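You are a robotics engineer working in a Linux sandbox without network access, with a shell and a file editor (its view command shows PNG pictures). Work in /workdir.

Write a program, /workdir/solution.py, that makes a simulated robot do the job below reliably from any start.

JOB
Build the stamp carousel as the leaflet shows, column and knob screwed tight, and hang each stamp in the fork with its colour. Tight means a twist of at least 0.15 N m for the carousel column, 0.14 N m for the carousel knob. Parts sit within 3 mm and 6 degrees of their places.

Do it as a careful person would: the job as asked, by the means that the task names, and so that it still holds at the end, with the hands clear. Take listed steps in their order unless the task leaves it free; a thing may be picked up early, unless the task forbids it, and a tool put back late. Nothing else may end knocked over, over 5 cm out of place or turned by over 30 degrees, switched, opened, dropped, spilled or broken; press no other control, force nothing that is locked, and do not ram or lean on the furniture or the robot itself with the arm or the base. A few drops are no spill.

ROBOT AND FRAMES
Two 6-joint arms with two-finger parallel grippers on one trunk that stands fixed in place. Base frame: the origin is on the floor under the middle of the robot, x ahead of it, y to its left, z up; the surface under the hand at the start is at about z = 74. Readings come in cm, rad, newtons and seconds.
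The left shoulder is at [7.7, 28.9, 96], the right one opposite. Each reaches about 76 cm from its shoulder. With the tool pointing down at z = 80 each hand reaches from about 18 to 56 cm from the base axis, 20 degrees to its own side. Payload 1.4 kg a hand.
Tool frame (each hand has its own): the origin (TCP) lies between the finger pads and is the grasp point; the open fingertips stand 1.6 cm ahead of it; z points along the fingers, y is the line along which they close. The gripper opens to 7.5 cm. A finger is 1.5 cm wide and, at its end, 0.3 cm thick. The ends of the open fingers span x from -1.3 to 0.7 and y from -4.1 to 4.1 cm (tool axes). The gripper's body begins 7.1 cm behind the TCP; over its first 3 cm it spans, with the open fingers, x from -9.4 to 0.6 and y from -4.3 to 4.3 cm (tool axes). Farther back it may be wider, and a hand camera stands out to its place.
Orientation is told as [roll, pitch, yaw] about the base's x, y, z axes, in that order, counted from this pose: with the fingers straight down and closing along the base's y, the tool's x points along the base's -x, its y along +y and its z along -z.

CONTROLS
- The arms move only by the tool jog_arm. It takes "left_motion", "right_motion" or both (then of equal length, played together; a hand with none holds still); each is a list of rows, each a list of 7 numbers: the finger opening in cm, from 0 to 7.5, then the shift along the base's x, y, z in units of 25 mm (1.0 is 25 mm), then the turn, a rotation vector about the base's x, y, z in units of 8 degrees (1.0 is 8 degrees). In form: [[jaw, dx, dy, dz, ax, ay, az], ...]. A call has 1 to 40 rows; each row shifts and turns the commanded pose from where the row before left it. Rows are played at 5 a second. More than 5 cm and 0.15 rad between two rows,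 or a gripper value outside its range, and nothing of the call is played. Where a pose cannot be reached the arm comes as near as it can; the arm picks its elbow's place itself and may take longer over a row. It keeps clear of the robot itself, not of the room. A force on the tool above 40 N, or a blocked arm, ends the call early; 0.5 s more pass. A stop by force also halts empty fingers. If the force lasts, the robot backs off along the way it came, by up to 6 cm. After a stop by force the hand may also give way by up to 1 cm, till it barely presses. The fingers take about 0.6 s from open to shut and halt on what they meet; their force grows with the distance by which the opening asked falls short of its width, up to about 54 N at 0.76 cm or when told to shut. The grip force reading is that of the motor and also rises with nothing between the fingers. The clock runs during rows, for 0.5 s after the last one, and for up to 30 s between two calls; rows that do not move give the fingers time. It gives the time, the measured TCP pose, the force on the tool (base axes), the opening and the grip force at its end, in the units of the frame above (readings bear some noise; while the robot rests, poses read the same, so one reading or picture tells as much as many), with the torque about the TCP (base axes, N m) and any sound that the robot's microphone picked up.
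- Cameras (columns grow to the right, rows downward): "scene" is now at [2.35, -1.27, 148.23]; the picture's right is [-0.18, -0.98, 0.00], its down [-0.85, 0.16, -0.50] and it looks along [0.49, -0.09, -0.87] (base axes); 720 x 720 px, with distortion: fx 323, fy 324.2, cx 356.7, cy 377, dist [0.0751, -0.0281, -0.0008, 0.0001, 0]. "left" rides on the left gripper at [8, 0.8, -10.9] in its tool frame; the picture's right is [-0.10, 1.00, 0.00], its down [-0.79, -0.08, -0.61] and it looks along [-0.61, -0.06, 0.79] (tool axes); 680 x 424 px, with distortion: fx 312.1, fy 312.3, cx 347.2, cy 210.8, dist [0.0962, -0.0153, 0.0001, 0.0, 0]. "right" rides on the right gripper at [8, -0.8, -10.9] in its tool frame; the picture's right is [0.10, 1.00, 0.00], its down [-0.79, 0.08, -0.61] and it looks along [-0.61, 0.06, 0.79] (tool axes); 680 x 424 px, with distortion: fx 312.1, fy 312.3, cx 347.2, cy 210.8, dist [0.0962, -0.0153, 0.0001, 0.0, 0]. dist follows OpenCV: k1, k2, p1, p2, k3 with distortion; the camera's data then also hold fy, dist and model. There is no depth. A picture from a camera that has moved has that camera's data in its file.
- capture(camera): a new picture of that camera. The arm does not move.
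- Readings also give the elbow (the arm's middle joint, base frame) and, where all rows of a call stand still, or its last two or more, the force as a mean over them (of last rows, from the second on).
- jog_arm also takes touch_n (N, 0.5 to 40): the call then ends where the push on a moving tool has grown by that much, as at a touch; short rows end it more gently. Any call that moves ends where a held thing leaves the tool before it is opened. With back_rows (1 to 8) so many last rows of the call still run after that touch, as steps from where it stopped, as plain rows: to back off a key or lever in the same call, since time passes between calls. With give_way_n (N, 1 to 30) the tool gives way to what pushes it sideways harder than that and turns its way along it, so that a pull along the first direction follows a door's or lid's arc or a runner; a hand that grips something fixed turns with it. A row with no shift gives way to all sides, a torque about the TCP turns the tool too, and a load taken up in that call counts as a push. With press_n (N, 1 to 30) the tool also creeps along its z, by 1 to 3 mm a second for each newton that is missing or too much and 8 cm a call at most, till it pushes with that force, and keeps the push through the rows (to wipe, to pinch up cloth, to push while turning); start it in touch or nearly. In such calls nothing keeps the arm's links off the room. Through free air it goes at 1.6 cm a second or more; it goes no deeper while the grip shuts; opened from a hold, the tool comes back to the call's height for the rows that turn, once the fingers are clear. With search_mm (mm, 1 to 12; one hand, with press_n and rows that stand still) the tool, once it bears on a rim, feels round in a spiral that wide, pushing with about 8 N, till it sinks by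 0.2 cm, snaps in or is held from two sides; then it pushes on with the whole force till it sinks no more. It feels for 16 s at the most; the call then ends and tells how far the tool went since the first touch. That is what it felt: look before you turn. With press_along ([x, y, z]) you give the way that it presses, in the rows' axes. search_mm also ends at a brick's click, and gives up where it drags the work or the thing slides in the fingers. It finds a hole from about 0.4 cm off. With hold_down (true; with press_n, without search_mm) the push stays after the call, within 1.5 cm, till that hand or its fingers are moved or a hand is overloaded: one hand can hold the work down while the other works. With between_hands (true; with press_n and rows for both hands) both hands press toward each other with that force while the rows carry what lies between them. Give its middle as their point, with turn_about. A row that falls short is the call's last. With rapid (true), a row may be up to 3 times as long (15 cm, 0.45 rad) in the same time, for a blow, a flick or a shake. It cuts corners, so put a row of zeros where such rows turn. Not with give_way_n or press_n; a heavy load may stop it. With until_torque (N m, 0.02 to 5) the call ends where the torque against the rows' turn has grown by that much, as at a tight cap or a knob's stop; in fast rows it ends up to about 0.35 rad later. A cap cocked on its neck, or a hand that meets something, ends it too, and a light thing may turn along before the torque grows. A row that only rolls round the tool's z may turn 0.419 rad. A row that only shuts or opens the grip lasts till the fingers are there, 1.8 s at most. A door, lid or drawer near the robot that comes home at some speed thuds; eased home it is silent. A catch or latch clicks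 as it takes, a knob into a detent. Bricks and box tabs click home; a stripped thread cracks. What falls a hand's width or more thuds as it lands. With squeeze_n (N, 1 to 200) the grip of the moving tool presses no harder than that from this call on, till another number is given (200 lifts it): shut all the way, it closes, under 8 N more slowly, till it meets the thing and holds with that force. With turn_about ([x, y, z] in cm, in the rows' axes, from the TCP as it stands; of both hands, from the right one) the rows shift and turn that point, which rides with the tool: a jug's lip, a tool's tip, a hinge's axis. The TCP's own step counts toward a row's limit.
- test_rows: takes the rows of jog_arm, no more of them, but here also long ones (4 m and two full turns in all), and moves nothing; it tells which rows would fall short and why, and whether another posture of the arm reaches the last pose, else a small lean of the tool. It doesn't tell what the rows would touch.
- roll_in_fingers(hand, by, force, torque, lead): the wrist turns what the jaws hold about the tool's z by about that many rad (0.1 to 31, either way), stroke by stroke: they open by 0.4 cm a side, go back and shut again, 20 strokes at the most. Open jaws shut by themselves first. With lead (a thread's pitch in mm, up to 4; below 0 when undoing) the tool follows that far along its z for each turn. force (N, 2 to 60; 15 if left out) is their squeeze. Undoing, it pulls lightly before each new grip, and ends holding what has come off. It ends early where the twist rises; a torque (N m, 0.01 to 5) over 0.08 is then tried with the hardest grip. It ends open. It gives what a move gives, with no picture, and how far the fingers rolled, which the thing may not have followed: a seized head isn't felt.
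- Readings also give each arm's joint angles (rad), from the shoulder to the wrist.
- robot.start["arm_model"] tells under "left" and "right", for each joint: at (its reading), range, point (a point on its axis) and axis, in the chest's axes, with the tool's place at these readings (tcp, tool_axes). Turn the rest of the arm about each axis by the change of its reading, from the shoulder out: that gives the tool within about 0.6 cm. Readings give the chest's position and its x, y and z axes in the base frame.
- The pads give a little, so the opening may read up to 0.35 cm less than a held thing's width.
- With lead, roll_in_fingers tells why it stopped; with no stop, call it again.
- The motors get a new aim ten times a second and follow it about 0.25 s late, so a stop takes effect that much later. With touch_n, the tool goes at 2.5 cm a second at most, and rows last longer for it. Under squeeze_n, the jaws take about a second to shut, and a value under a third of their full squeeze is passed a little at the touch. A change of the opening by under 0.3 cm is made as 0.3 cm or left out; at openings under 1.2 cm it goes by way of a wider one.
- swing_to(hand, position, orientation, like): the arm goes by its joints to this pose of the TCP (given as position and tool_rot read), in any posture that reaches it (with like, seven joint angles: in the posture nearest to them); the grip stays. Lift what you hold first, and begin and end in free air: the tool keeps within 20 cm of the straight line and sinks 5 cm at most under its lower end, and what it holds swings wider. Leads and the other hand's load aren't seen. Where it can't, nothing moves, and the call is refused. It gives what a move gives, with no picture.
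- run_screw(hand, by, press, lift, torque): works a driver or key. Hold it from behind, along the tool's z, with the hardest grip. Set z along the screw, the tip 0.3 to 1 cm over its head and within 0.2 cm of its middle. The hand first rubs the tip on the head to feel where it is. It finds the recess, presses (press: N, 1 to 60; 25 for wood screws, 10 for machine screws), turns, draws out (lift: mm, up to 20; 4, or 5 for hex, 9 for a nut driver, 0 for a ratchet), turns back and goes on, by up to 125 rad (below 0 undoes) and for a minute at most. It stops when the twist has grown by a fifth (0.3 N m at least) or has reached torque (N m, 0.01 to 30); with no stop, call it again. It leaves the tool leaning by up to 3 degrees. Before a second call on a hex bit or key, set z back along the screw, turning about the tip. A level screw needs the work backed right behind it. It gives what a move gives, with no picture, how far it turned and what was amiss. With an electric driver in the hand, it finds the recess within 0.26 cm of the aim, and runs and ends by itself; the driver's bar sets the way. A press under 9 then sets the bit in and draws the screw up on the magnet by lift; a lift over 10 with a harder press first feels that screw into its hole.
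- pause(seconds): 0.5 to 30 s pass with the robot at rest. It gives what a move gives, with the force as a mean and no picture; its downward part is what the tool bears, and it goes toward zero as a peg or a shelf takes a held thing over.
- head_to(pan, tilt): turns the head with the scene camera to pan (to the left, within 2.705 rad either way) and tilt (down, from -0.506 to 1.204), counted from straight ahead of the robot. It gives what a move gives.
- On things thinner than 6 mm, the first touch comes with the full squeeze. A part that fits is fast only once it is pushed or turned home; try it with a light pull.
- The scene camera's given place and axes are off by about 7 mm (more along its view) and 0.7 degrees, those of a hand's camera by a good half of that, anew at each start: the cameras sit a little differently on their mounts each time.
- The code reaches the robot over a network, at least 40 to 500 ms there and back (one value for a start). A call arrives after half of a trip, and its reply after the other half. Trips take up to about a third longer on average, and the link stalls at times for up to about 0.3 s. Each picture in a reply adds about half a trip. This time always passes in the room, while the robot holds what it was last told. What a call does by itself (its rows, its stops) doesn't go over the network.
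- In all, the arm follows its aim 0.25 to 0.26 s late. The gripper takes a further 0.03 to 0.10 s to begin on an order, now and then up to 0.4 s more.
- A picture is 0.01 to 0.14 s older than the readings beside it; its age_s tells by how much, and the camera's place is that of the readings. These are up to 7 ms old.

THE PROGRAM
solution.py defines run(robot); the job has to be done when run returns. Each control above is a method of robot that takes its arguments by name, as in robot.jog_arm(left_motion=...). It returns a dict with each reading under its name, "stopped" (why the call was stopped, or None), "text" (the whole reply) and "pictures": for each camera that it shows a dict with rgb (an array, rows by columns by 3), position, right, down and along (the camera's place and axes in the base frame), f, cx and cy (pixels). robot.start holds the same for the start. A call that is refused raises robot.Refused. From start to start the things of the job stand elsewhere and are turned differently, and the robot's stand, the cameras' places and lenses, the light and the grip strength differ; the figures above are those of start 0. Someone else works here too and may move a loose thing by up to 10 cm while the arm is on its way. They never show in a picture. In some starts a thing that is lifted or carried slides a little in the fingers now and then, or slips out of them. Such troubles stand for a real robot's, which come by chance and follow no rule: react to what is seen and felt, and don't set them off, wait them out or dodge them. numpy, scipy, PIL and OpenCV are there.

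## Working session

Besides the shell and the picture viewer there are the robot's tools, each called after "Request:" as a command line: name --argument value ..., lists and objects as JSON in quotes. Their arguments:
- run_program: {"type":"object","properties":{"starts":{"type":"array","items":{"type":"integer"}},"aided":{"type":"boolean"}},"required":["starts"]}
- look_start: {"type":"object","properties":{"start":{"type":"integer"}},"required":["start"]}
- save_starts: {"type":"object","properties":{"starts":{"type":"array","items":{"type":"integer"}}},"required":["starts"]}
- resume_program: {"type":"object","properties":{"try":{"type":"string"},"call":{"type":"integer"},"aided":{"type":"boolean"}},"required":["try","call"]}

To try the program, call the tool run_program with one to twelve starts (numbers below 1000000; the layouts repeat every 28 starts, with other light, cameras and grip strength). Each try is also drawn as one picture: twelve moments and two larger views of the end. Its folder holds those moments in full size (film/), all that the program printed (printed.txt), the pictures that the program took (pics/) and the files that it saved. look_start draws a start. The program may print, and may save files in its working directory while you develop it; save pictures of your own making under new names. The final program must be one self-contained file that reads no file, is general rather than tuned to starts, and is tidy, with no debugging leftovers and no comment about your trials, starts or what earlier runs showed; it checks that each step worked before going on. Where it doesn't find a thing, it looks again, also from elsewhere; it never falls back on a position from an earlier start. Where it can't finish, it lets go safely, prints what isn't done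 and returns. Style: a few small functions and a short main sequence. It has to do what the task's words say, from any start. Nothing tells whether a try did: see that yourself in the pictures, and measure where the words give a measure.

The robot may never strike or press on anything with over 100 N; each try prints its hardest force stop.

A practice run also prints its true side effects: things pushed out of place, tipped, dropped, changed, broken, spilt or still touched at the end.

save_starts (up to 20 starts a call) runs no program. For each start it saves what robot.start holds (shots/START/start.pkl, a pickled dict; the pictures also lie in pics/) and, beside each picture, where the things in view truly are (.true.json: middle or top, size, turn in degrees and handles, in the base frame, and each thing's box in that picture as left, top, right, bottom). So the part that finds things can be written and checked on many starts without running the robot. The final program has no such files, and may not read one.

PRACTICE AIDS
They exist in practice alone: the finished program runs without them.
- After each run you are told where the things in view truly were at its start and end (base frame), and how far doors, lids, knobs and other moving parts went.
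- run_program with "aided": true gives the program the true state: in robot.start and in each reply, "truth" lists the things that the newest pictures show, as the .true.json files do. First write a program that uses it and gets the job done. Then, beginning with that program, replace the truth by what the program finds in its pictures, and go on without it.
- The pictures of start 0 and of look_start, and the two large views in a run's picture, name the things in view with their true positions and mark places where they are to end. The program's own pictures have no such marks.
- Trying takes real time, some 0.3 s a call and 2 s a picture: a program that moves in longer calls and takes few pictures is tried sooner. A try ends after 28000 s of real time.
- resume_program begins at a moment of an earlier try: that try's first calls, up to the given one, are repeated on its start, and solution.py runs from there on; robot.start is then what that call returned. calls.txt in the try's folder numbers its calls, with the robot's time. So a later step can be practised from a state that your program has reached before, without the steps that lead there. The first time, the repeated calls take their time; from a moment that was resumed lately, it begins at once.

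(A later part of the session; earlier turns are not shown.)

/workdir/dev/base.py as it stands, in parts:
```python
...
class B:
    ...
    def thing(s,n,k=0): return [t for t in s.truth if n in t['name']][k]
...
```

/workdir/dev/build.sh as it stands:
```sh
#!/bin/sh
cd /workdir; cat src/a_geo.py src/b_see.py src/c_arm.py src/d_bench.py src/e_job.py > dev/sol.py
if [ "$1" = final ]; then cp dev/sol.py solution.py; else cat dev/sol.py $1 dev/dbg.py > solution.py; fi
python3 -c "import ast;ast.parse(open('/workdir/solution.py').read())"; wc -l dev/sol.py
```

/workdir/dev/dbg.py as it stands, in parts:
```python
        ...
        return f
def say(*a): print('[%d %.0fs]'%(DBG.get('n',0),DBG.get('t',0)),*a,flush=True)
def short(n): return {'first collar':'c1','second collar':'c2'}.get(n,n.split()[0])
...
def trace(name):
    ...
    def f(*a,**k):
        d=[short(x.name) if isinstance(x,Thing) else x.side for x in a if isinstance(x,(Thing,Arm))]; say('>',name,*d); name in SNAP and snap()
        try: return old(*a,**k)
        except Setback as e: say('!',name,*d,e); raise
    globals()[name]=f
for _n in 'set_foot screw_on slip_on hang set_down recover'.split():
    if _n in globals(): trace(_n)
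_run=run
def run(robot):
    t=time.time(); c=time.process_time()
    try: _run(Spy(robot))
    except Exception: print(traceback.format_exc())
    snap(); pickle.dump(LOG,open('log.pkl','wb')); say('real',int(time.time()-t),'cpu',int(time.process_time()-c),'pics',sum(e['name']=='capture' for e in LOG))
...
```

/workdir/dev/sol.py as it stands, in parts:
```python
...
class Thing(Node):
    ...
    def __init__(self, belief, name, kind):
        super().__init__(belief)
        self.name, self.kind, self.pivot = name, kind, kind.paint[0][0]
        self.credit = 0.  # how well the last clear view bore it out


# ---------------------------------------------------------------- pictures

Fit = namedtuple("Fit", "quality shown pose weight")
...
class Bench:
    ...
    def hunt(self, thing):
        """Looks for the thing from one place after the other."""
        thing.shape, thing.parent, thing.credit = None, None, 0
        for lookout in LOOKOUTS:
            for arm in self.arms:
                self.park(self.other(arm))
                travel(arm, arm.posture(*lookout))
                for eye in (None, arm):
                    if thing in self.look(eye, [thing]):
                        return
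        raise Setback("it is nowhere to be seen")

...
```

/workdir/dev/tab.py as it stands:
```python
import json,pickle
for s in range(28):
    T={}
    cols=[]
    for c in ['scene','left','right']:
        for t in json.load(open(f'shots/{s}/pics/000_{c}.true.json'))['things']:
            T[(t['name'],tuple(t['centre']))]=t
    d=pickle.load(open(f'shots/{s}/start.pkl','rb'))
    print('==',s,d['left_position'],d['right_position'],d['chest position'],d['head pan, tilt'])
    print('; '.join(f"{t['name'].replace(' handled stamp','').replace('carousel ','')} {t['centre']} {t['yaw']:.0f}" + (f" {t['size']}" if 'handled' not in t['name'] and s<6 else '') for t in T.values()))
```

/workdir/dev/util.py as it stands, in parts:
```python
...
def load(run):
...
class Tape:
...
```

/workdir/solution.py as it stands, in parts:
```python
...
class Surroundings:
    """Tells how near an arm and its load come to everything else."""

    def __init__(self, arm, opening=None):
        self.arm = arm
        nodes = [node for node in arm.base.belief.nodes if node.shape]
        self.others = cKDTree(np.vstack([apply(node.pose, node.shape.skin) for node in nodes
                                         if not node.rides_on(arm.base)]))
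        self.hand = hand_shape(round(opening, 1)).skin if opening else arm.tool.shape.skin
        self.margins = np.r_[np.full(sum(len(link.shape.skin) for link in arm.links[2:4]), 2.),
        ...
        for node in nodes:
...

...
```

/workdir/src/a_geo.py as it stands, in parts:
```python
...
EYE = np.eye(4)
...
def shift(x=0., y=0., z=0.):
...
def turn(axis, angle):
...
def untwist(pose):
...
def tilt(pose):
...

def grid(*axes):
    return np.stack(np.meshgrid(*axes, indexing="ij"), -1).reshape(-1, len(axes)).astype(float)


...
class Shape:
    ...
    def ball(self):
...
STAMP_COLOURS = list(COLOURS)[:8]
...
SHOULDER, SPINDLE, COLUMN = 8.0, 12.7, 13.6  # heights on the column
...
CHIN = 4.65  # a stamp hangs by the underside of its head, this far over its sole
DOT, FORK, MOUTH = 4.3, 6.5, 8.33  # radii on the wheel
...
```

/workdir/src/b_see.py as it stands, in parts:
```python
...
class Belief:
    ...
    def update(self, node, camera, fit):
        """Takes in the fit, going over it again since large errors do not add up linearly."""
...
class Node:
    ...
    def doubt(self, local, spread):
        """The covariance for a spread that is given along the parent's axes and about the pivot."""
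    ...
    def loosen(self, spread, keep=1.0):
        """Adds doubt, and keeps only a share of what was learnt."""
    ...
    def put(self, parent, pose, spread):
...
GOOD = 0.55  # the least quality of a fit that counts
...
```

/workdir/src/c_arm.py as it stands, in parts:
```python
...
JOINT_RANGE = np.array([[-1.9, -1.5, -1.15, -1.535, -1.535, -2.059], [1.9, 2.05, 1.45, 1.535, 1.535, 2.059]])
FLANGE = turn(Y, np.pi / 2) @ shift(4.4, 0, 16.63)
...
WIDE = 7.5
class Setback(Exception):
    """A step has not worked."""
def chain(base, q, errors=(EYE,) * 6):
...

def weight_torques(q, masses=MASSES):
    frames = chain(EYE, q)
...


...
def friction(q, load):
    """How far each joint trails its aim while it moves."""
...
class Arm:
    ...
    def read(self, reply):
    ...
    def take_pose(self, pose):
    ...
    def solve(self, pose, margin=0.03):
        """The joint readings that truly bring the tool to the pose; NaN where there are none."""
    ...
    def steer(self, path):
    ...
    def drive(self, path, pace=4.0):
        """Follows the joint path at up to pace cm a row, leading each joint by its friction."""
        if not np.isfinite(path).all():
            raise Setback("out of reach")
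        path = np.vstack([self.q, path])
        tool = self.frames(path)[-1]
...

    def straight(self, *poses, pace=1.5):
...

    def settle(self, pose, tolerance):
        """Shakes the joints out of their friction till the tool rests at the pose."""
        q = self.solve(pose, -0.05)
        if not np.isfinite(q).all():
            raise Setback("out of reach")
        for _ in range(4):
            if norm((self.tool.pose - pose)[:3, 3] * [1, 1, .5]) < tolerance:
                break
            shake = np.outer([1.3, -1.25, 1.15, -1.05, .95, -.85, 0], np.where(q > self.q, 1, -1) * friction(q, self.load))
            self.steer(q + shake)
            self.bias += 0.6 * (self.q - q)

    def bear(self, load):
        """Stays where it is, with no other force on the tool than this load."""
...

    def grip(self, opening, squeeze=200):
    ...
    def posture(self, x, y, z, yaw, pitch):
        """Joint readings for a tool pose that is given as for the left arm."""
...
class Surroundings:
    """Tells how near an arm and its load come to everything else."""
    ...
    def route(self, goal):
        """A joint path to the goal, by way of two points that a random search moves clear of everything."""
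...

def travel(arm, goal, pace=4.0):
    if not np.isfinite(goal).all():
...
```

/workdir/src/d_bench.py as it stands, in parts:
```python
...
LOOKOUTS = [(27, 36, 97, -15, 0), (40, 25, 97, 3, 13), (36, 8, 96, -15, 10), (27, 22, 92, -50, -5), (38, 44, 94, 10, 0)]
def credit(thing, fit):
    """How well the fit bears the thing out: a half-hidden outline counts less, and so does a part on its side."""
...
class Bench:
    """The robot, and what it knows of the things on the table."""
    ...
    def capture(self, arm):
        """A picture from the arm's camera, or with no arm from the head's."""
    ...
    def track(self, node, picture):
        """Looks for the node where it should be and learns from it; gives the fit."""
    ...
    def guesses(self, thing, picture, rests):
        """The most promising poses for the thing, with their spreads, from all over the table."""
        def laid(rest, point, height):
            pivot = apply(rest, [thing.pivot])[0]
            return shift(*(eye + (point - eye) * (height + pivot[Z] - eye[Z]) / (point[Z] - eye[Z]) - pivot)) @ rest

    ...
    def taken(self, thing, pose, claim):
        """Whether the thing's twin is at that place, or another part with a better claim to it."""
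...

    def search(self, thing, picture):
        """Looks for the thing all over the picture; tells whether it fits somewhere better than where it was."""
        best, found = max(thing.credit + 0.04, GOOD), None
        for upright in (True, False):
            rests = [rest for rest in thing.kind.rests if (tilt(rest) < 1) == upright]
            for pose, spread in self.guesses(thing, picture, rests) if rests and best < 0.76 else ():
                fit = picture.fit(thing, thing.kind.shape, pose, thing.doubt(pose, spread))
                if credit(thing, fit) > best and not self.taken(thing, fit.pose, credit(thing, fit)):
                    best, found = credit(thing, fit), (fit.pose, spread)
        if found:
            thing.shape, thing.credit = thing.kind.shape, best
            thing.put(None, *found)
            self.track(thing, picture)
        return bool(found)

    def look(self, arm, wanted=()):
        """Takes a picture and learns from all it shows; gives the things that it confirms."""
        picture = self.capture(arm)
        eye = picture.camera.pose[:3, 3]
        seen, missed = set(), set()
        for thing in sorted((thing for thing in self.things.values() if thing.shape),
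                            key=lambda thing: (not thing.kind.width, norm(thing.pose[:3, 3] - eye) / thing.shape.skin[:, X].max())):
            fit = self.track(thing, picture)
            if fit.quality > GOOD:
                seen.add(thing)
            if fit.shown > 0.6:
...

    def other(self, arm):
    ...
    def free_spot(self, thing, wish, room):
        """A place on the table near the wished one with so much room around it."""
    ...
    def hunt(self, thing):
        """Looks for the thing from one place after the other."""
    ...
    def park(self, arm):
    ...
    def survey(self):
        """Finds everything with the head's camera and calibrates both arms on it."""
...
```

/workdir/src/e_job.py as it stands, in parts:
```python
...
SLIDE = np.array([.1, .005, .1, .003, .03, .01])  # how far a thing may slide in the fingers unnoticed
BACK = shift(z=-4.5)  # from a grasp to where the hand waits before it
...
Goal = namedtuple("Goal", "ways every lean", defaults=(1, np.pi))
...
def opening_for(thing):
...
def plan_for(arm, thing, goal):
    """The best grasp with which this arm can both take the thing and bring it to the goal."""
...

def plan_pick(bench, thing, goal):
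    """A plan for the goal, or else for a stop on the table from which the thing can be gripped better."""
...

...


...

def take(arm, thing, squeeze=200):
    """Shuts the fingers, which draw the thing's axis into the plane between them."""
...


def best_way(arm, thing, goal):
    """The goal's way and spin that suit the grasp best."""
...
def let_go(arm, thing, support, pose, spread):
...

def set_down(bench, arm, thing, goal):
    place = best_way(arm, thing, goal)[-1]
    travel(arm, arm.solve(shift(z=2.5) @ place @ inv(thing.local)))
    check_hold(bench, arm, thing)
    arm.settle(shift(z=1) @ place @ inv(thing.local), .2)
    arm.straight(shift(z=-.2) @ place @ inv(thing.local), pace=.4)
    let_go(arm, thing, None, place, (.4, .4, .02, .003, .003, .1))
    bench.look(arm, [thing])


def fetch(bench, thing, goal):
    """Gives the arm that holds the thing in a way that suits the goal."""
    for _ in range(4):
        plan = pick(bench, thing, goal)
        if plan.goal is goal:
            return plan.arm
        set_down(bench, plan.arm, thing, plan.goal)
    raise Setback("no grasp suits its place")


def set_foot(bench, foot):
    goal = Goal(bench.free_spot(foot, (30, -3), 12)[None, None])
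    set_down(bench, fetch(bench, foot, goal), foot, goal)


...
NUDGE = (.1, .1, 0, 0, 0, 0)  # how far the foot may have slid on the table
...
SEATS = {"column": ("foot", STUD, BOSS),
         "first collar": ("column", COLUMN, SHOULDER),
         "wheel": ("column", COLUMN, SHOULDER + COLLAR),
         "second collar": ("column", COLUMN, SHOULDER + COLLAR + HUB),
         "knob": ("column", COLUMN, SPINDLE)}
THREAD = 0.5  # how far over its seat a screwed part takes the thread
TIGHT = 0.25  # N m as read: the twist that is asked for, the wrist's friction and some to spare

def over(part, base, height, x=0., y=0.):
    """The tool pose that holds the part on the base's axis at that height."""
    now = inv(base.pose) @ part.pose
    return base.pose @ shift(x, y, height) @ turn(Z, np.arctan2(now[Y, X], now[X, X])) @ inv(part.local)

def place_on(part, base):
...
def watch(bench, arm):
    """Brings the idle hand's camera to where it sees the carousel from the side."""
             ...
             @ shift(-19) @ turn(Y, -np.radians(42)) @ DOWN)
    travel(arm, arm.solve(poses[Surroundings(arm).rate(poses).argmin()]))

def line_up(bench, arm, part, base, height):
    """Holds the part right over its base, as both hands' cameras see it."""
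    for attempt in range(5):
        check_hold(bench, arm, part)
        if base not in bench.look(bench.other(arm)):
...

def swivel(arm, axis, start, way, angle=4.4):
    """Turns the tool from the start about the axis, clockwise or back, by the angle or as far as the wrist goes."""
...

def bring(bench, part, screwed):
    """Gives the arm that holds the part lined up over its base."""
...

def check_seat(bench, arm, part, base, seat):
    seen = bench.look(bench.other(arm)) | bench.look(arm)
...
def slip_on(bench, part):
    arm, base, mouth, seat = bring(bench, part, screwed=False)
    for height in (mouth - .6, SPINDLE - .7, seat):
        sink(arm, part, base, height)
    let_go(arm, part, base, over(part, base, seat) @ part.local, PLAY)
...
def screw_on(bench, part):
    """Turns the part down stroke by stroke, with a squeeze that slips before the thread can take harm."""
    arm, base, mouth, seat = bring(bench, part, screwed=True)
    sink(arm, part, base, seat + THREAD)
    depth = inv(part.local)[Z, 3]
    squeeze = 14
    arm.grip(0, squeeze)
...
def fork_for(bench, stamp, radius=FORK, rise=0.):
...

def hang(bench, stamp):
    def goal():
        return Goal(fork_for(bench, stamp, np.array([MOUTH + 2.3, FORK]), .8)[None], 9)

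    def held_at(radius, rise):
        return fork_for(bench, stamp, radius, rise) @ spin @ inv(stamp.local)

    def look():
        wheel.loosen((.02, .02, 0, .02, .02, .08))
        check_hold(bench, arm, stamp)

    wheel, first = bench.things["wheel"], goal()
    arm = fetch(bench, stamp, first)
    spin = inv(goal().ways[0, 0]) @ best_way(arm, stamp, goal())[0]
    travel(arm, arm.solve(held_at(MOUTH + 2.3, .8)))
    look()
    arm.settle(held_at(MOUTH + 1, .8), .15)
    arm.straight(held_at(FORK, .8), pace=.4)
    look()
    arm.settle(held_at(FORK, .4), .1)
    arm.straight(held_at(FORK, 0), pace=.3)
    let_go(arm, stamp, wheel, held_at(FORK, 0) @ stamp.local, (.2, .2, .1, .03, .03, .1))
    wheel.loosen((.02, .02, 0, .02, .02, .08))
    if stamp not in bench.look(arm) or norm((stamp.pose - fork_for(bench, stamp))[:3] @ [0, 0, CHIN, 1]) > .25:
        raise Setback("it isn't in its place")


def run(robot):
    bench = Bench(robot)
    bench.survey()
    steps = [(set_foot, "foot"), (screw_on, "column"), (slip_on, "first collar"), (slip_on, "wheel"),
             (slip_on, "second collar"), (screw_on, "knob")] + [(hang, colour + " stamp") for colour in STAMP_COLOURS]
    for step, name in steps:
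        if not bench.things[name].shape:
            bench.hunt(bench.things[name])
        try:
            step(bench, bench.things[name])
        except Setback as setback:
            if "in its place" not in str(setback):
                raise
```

```bash
cd /workdir
python3 - <<'EOF'
import re
def sub(f,a,b,c=1):
    s=open(f).read(); assert s.count(a)>=1,(f,a); open(f,'w').write(s.replace(a,b,c))
def between(f,a,b,new):
    s=open(f).read(); i=s.index(a); j=s.index(b,i) if b else len(s); open(f,'w').write(s[:i]+new+s[j:])
open('dev/ed.py','w').write('''def sub(f,a,b,c=1):
    f='/workdir/src/'+F[f]; s=open(f).read(); assert s.count(a)>=1,(f,a); open(f,'w').write(s.replace(a,b,c))
def between(f,a,b,new):
    f='/workdir/src/'+F[f]; s=open(f).read(); i=s.index(a); j=s.index(b,i+1) if b else len(s); open(f,'w').write(s[:i]+new+s[j:])
F=dict(a='a_geo.py',b='b_see.py',c='c_arm.py',d='d_bench.py',e='e_job.py')
''')
EOF
cd dev; python3 - <<'EOF'
from ed import *
between('c','    def settle(','    def bear(','''    def settle(self, pose, tolerance):
        """Leans on each joint's friction, a little more each time, till the tool rests at the pose."""
        q, lead = reachable(self.solve(pose, -0.05)), np.zeros(6)
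        for _ in range(5):
            if norm((self.tool.pose - pose)[:3, 3] * [1, 1, .6]) < tolerance:
                break
            miss = (q - self.q) * (abs(q - self.q) > .0025)
            lead = np.where(miss * lead > 0, lead + 1.2 * miss, .75 * np.sign(miss) * friction(q, self.load))
            self.steer((q + lead)[None])

''')
sub('c','''        if not np.isfinite(path).all():
            raise Setback("out of reach")
        path = np.vstack([self.q, path])''','''        path = np.vstack([self.q, reachable(path)])''')
sub('c','''def weight_torques(''','''def reachable(q):
    if not np.isfinite(q).all():
        raise Setback("it is out of reach")
    return q


def weight_torques(''')
between('c','def travel(',None,'''def travel(arm, goal):
    if norm(reachable(goal) - arm.q) > 0.03:
        arm.drive(Surroundings(arm).route(goal))
        arm.bias[1:4] += 0.15 * (arm.q - goal.clip(*JOINT_RANGE))[1:4].clip(-.015, .015)


''')
sub('d','''        def laid(rest, point, height):
            pivot''','''        def laid(rest, point, height):
            pivot''')
between('d','    def search(','    def look(','''    def search(self, thing, picture):
        """Looks for the thing all over the picture; tells whether it fits somewhere better than where it was."""
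        best, found = max(thing.credit + 0.04, GOOD), None
        for upright in (True, False):
            rests = [rest for rest in thing.kind.rests if (tilt(rest) < 1) == upright]
            for pose, spread in self.guesses(thing, picture, rests) if rests and best < 0.76 else ():
                fit = picture.fit(thing, thing.kind.shape, pose, thing.doubt(pose, spread))
                if credit(thing, fit) > best and not self.taken(thing, fit.pose, credit(thing, fit)):
                    best, found = credit(thing, fit), (fit.pose, spread)
        if found:
            thing.shape, thing.credit = thing.kind.shape, best
            thing.put(None, *found)
            self.track(thing, picture)
        return bool(found)

    def find_spin(self, wheel):
        """Sees how far the mounted wheel has turned."""
        picture, spread = self.capture(None), (.1, .1, .1, .02, .02, .1)
        fit = max((picture.fit(wheel, wheel.shape, pose, wheel.doubt(pose, spread))
                   for pose in wheel.pose @ wheel.kind.rests), key=lambda fit: fit.quality)
        if fit.quality > GOOD:
            wheel.put(wheel.parent, fit.pose, spread)
            self.track(wheel, picture)

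''')
between('e','def plan_pick(','def take(','''def stop_for(bench, arm, thing, rests):
    """A goal on the table, handy for the arm."""
    spot = bench.free_spot(thing, (30, 24 * arm.sign), 5 + thing.kind.shape.ball[1])
    return Goal((spot @ np.array(rests))[:, None], 9 if len(rests) > 1 else 1)


def plan_pick(bench, thing, goal):
    """A plan for the goal, or else for a stop on the table from which the thing can be gripped better."""
    fallen = [rest for rest in thing.kind.rests if 1 < tilt(rest) < 2][::2]
    plans = [plan_for(arm, thing, goal) for arm in bench.arms]
    for toll, rests in ((60, [EYE]), (120, fallen)):
        if rests and not thing.parent and all(plan.cost > toll for plan in plans):
            stops = (plan_for(arm, thing, stop_for(bench, arm, thing, rests)) for arm in bench.arms)
            plans += [plan._replace(cost=plan.cost + toll) for plan in stops]
    best = min(plans, key=lambda plan: plan.cost)
    if best.cost == np.inf:
        raise Setback("no hand can get at it")
    return best


def grab(bench, thing, goal):
    """Grips the thing; gives the plan that its grasp was chosen for."""
    for _ in range(5):
        plan, before = plan_pick(bench, thing, goal), thing.pose
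        arm = plan.arm
        bench.park(bench.other(arm))
        arm.jaw = opening_for(thing)
        travel(arm, arm.solve(before @ plan.grasp @ BACK))
        if thing not in bench.look(arm, [thing]):
            bench.hunt(thing)
        elif norm(untwist(inv(before) @ thing.pose) * [1, 1, 1, 5, 5, 5]) < 1.5:
            break
    else:
        raise Setback("it can't be made out from close by")
    arm.straight(thing.pose @ plan.grasp @ shift(z=-2.2), thing.pose @ plan.grasp)
    bench.look(arm)
    arm.settle(thing.pose @ plan.grasp, .18)
    take(arm, thing)
    return plan


def check_hold(bench, arm, thing):
    """Sees how the thing sits in the fingers, in which it may have slid; gives all that was seen."""
    for spread in (SLIDE, 8 * SLIDE):
        thing.loosen(spread)
        seen = bench.look(arm)
        if thing in seen:
            return seen
    raise Setback("it doesn't sit in the fingers as it should")


''')
between('e','def set_down(','def set_foot(','''def set_down(bench, arm, thing, goal):
    place = best_way(arm, thing, goal)[-1]
    travel(arm, arm.solve(shift(z=2.5) @ place @ inv(thing.local)))
    thing.loosen(4 * SLIDE)
    bench.look(arm)
    arm.straight(*shift(z=[1, -.4]) @ place @ inv(thing.local), pace=.5)
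    let_go(arm, thing, None, place, (.4, .4, .02, .003, .003, .1))
    bench.look(arm, [thing])


def fetch(bench, thing, goal):
    """Gives the arm that has lifted the thing with a grasp that suits the goal."""
    for _ in range(4):
        plan = grab(bench, thing, goal)
        plan.arm.load = thing.kind.weight
        plan.arm.straight(shift(z=3) @ plan.arm.tool.pose)
        check_hold(bench, plan.arm, thing)
        if plan.goal is goal:
            return plan.arm
        set_down(bench, plan.arm, thing, plan.goal)
    raise Setback("no grasp suits its place")


''')
between('e','THREAD = ','def over(','''THREADS = {"column": .5, "knob": .7}  # how far over its seat a screwed part takes the thread
TIGHT = 0.28  # N m as read: the twist that is asked for, the wrist's friction and some to spare
SWING = (.02, .02, 0, .02, .02, .08)  # how far the wheel may have rocked and turned unnoticed


''')
sub('e','''    travel(arm, arm.solve(poses[Surroundings''','''    arm.grip(WIDE)
    travel(arm, arm.solve(poses[Surroundings''')
between('e','    for attempt in range(5):\n        check_hold','def swivel(','''    for attempt in range(4):
        if base not in check_hold(bench, arm, part) | bench.look(bench.other(arm)):
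            raise Setback(f"the {base.name} isn't where it was")
        if attempt and norm(place_on(part, base)[:2]) < .12:
            break
        arm.settle(over(part, base, height), .1)


def sink(arm, part, base, height):
    """Lowers the part along the axis; where it catches, feels round for the way with a light push."""
    ring = np.arange(0, 8 * np.pi, .4)
    for radius in (0, .45, .7, .9):
        if radius:
            x, y = radius * np.sin(ring / 8) * [np.cos(ring), np.sin(ring)]
            arm.drive(arm.solve(over(part, base, place_on(part, base)[Z] - .35, x, y), -.05), .3)
        arm.straight(over(part, base, height - .4), pace=.3)
        if place_on(part, base)[Z] < height + .3:
            return
    raise Setback("it doesn't go on")


''')
between('e','def bring(','def check_seat(','''def bring(bench, part):
    """Gives the arm that holds the part, lined up over its base or still on it from an earlier attempt."""
    name, mouth, seat = SEATS[part.name]
    base, mounted, screwed = bench.things[name], part.parent, part.name in THREADS
    goal = Goal((base.pose @ shift(z=[mouth + 2, seat]))[None], 1, 0 if screwed else np.pi)
    if mounted:
        arm = grab(bench, part, goal).arm
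    else:
        arm = fetch(bench, part, goal)
        travel(arm, arm.solve(best_way(arm, part, goal)[0] @ inv(part.local)))
    watch(bench, bench.other(arm))
    if not mounted:
        if screwed:
            swivel(arm, base.pose, arm.tool.pose, -1)
        bench.things["foot"].loosen(NUDGE)
        line_up(bench, arm, part, base, mouth + .6)
    return arm, base, mouth, seat


''')
sub('e','''bring(bench, part, screwed=False)
    for height in (mouth - .6, SPINDLE - .7, seat):
        sink(arm, part, base, height)''','''bring(bench, part)
    for height in (mouth - .7, SPINDLE - .7, seat):
        if height == seat or place_on(part, base)[Z] > height:
            sink(arm, part, base, height)''')
sub('e','bring(bench, part, screwed=True)','bring(bench, part)')
sub('e','seat + THREAD)','seat + THREADS[part.name])')
sub('e','squeeze = 14','squeeze = 19')
between('e','def hang(',None,'''def hang(bench, stamp):
    """Slides the stamp's neck into its fork and lowers its head on to the prongs."""
    def goal():
        return Goal(fork_for(bench, stamp, np.array([MOUTH + 2.3, FORK]), .8)[None], 9)

    def held_at(radius, rise):
        return fork_for(bench, stamp, radius, rise) @ spin @ inv(stamp.local)

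    def look():
        wheel.loosen(SWING)
        if wheel not in check_hold(bench, arm, stamp) and wheel not in bench.look(None):
            raise Setback("the wheel isn't as it was")

    wheel, mounted = bench.things["wheel"], stamp.parent
    arm = grab(bench, stamp, goal()).arm if mounted else fetch(bench, stamp, goal())
    if mounted:
        spin = upright(inv(fork_for(bench, stamp)) @ stamp.pose)
    else:
        spin = inv(goal().ways[0, 0]) @ best_way(arm, stamp, goal())[0]
        travel(arm, arm.solve(held_at(MOUTH + 2.3, .8)))
        look()
        arm.straight(held_at(MOUTH + .8, .8))
        arm.settle(held_at(MOUTH + .8, .8), .25)
    arm.straight(held_at(FORK, .6), pace=.5)
    look()
    arm.settle(held_at(FORK, .4), .15)
    arm.straight(held_at(FORK, -.1), pace=.3)
    let_go(arm, stamp, wheel, held_at(FORK, 0) @ stamp.local, (.2, .2, .1, .03, .03, .1))
    wheel.loosen(SWING)
    if stamp not in bench.look(arm) or norm((stamp.pose - fork_for(bench, stamp))[:3] @ [0, 0, CHIN, 1]) > .25:
        raise Setback("it isn't in its place")


# ---------------------------------------------------------------- the job

def support_of(bench, thing):
    """What would keep the held thing if it were let go here."""
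    if thing.name in SEATS:
        name, mouth, _ = SEATS[thing.name]
        x, y, z = place_on(thing, bench.things[name])
        return bench.things[name] if np.hypot(x, y) < .5 and z < mouth - .3 else None
    if "stamp" in thing.name and norm((stamp_off := (thing.pose - fork_for(bench, thing))[:3, 3])) < 1.3:
        return bench.things["wheel"]


def recover(bench, thing):
    """Frees the hands after a setback and takes stock."""
    for arm in bench.arms:
        if thing.parent is arm.tool and arm.gap > .3:
            support = support_of(bench, thing)
            if support:
                let_go(arm, thing, support, thing.pose, (.2, .2, .8, .04, .04, .1))
            else:
                arm.straight(shift(z=1.5) @ arm.tool.pose)
                set_down(bench, arm, thing, stop_for(bench, arm, thing, [EYE]))
        elif arm.jaw == 0:
            let_go(arm, thing, None, thing.pose, (1, 1, .1, .01, .01, .1))
    for arm in bench.arms:
        bench.park(arm)
    if bench.things["wheel"].parent:
        bench.find_spin(bench.things["wheel"])
    if thing not in bench.look(None):
        thing.shape = None


def persist(bench, step, thing):
    """Tells whether the step worked within a few attempts."""
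    for _ in range(4):
        try:
            if not thing.shape:
                bench.hunt(thing)
            step(bench, thing)
            return True
        except Setback as setback:
            print(f"Setback with the {thing.name}: {setback}")
            recover(bench, thing)
    return False


def run(robot):
    bench = Bench(robot)
    bench.survey()
    steps = [(set_foot, "foot"), (screw_on, "column"), (slip_on, "first collar"), (slip_on, "wheel"),
             (slip_on, "second collar"), (screw_on, "knob")] + [(hang, colour + " stamp") for colour in STAMP_COLOURS]
    for step, name in steps:
        if not persist(bench, step, bench.things[name]):
            print("NOT DONE", name)
            if step is not hang:
                break
    for arm in bench.arms:
        bench.park(arm)
    bench.look(None)
''')
sub('e','''    now = inv(base.pose) @ part.pose
    return base.pose @ shift(x, y, height) @ turn(Z, np.arctan2(now[Y, X], now[X, X])) @ inv(part.local)''','''    return base.pose @ shift(x, y, height) @ upright(inv(base.pose) @ part.pose) @ inv(part.local)''')
sub('a','def grid(','''def upright(pose):
    """The turn about z that comes nearest to the pose."""
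    return turn(Z, np.arctan2(pose[Y, X], pose[X, X]))


def grid(''')
sub('d','for upright in (True, False):','for standing in (True, False):')
sub('d','== upright]','== standing]')
EOF
cd ..; sh dev/build.sh; cd dev; cat >> util.py <<'EOF'
def revive(L,i):
    S=pickle.loads(L[i]['snap']); b=Bench(Tape(L)); N=b.belief.nodes; b.belief.cov=S['cov']
    for n,(p,g,e,sh,c) in zip(N,S['nodes']):
        n.parent=None if p is None else N[p]; n.given=g; n.error=e
        if isinstance(n,Thing): n.shape=n.kind.shape if sh else None; n.credit=c
    for a,d in zip(b.arms,S['arms']): a.__dict__.update(d)
    return b
EOF
cat > pl2.py <<'EOF'
from util import *
L=load(sys.argv[1]); b=revive(L,int(sys.argv[2]))
if len(sys.argv)>3:
  for a in b.arms: a.take_pose(chain(a.base.given,a.posture(*LOOKOUTS[0]))[-1]@FLANGE)
for n,t in b.things.items():
    if 'stamp' in n and t.shape and not t.parent:
        g=Goal(fork_for(b,t,np.array([MOUTH+2.3,FORK]),.8)[None],9); t0=time.time()
        print(n,t.pose[:2,3],round(np.degrees(tilt(t.pose))),g.ways[0,1,:2,3],[ '%s %.0f lean %.0f'%(p.arm.side,p.cost,180-np.degrees(tilt(p.grasp))) for p in [plan_for(a,t,g) for a in b.arms]+[plan_for(a,t,stop_for(b,a,t,[EYE])) for a in b.arms] if p.grasp is not None],'%.1fs'%(time.time()-t0))
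EOF
python3 pl2.py 015_start0 384;  python3 pl2.py 015_start0 384 p
```

```text
1331 dev/sol.py
red stamp [30.26 22.91] 0 [32.17 -9.52] ['left inf lean 60', 'right inf lean 55', 'left 1 lean 5', 'right 13 lean 50'] 3.4s
orange stamp [ 46.8 -35.8] 0 [35.69 -6.  ] ['right 0 lean 10', 'right 0 lean 5'] 3.3s
yellow stamp [54.39 27.08] 0 [35.69 -1.03] ['left 14 lean 55', 'left 1 lean 10'] 2.4s
green stamp [46.94 20.37] 0 [32.18  2.49] ['left 11 lean 65', 'right 6 lean 40', 'left 0 lean 5', 'right 6 lean 40'] 3.5s
teal stamp [49.05 24.96] 0 [27.2  2.5] ['left 9 lean 65', 'right inf lean 55', 'left 0 lean 5', 'right 8 lean 55'] 3.1s
blue stamp [ 60.19 -44.11] 0 [23.68 -1.02] ['right 1 lean 25', 'right 2 lean 20'] 1.6s
purple stamp [ 42.5  -42.32] 0 [23.68 -5.99] ['right 0 lean 10', 'right 0 lean 5'] 2.6s
pink stamp [ 65.37 -40.35] 0 [27.19 -9.51] ['right 2 lean 30', 'right 3 lean 30'] 1.0s
red stamp [30.26 22.91] 0 [32.17 -9.52] ['left 1 lean 20', 'right 3 lean 40', 'left 1 lean 5', 'right 4 lean 35'] 2.7s
orange stamp [ 46.8 -35.8] 0 [35.69 -6.  ] ['right 0 lean 10', 'right 0 lean 5'] 3.5s
yellow stamp [54.39 27.08] 0 [35.69 -1.03] ['left 1 lean 15', 'left 1 lean 10'] 2.7s
green stamp [46.94 20.37] 0 [32.18  2.49] ['left 0 lean 10', 'right 6 lean 40', 'left 0 lean 5', 'right 6 lean 40'] 3.3s
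teal stamp [49.05 24.96] 0 [27.2  2.5] ['left 0 lean 10', 'right 7 lean 60', 'left 0 lean 5', 'right 8 lean 55'] 3.0s
blue stamp [ 60.19 -44.11] 0 [23.68 -1.02] ['right 1 lean 25', 'right 2 lean 20'] 1.6s
purple stamp [ 42.5  -42.32] 0 [23.68 -5.99] ['right 0 lean 10', 'right 0 lean 5'] 2.5s
pink stamp [ 65.37 -40.35] 0 [27.19 -9.51] ['right 2 lean 30', 'right 3 lean 30'] 1.1s
```

```bash
cd /workdir/dev; python3 - <<'EOF'
from ed import *
sub('e','((60, [EYE]), (120, fallen))','((30, [EYE]), (80, fallen))')
sub('c','''    """Tells how near an arm and its load come to everything else."""
''','''    """Tells how near an arm and its load come to everything else.

    With an opening it looks ahead to a grasp: the hand is then that wide open and the other arm out of the way.
    """
''')
sub('c','''        nodes = [node for node in arm.base.belief.nodes if node.shape]''','''        nodes = [node for node in arm.base.belief.nodes if node.shape and (isinstance(node, Thing) or not opening)]''')
between('e','def recover(','def run(','''def free_hands(bench, thing):
    """Lets go of the thing where it is safe to."""
    for arm in bench.arms:
        if thing.parent is arm.tool and arm.gap > .3:
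            support = support_of(bench, thing)
            if support:
                let_go(arm, thing, support, thing.pose, (.2, .2, .8, .04, .04, .1))
            else:
                arm.straight(shift(z=1.5) @ arm.tool.pose)
                set_down(bench, arm, thing, stop_for(bench, arm, thing, [EYE]))
        elif arm.jaw == 0:
            let_go(arm, thing, None, thing.pose, (1, 1, .1, .01, .01, .1))
            thing.shape = None


def take_stock(bench):
    for arm in bench.arms:
        bench.park(arm)
    wheel = bench.things["wheel"]
    if wheel not in bench.look(None) and wheel.parent:
        bench.find_spin(wheel)


def persist(bench, step, thing):
    """Tells whether the step worked within a few attempts."""
    for _ in range(4):
        try:
            free_hands(bench, thing)
            take_stock(bench)
            if not thing.shape:
                bench.hunt(thing)
            step(bench, thing)
            return True
        except Setback as setback:
            print(f"Setback with the {thing.name}: {setback}")
    free_hands(bench, thing)
    return False


''')
sub('e','''    for arm in bench.arms:
        bench.park(arm)
    bench.look(None)
''','''    take_stock(bench)
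''')
s=open('dbg.py').read()
s=s.replace("def say(*a): print(","OUT=open('say.txt','w'); _print=print\ndef print(*a,**k): _print(*a,file=OUT,flush=True)\ndef say(*a): print(")
s=s.replace("except Setback as e: say('!',name,*d,e); raise","except Setback as e: say('!',name,*d,e); name in SNAP and _print(DBG['n'],*d,str(e)[:60]); raise")
s=s.replace("except Exception: print(traceback.format_exc())","except Exception: print(traceback.format_exc()); _print(DBG['n'],traceback.format_exc()[-200:])")
s=s.replace("set_down recover'.split():\n    if _n in globals(): trace(_n)","set_down'.split():\n    if _n in globals(): trace(_n)\n_hunt=Bench.hunt\ndef _h(b,t): say('> hunt',t.name); return _hunt(b,t)\nBench.hunt=_h")
open('dbg.py','w').write(s)
EOF
cd ..; sh dev/build.sh; python3 -m pyflakes solution.py 2>&1 | head; cd dev; python3 tab.py | cut -c1-200 | head -40
```

```text
1337 dev/sol.py
python3.13: No module named pyflakesTraceback (most recent call last):
  File "/workdir/dev/tab.py", line 6, in <module>
    for t in json.load(open(f'shots/{s}/pics/000_{c}.true.json'))['things']:
                       ~~~~^^^^^^^^^^^^^^^^^^^^^^^^^^^^^^^^^^^^^
FileNotFoundError: [Errno 2] No such file or directory: 'shots/0/pics/000_scene.true.json'
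```

```bash
cd /workdir/dev; python3 - <<'EOF'
from ed import *
sub('e','''            bench.hunt(thing)
        elif norm(untwist''','''            thing.forget()
            raise Setback("it isn't where it was")
        if norm(untwist''')
sub('b','''  # how well the last clear view bore it out
''','''  # how well the last clear view bore it out

    def forget(self):
        self.shape, self.parent, self.credit = None, None, 0.
''')
sub('d','''        thing.shape, thing.parent, thing.credit = None, None, 0
''','')
sub('e','''            let_go(arm, thing, None, thing.pose, (1, 1, .1, .01, .01, .1))
            thing.shape = None
''','''            if thing.parent is arm.tool:
                thing.forget()
            let_go(arm, thing, thing.parent, thing.pose, (.5, .5, .1, .01, .01, .1))
''')
sub('e','''    for _ in range(4):
        try:
            free''','''    for _ in range(4):
        try:
            free''')
sub('e','''def take_stock(bench):
    for arm in bench.arms:
        bench.park(arm)
    wheel = bench.things["wheel"]
    if wheel not in bench.look(None) and''','''def take_stock(bench):
    for arm in bench.arms:
        bench.park(arm)
    wheel = bench.things["wheel"]
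    if wheel not in bench.look(None, [thing for thing in bench.things.values() if not thing.shape]) and''')
sub('e','norm((stamp_off := (thing.pose - fork_for(bench, thing))[:3, 3]))','norm((thing.pose - fork_for(bench, thing))[:3, 3])')
EOF
cd ..; sh dev/build.sh
```

```text
1341 dev/sol.py
```

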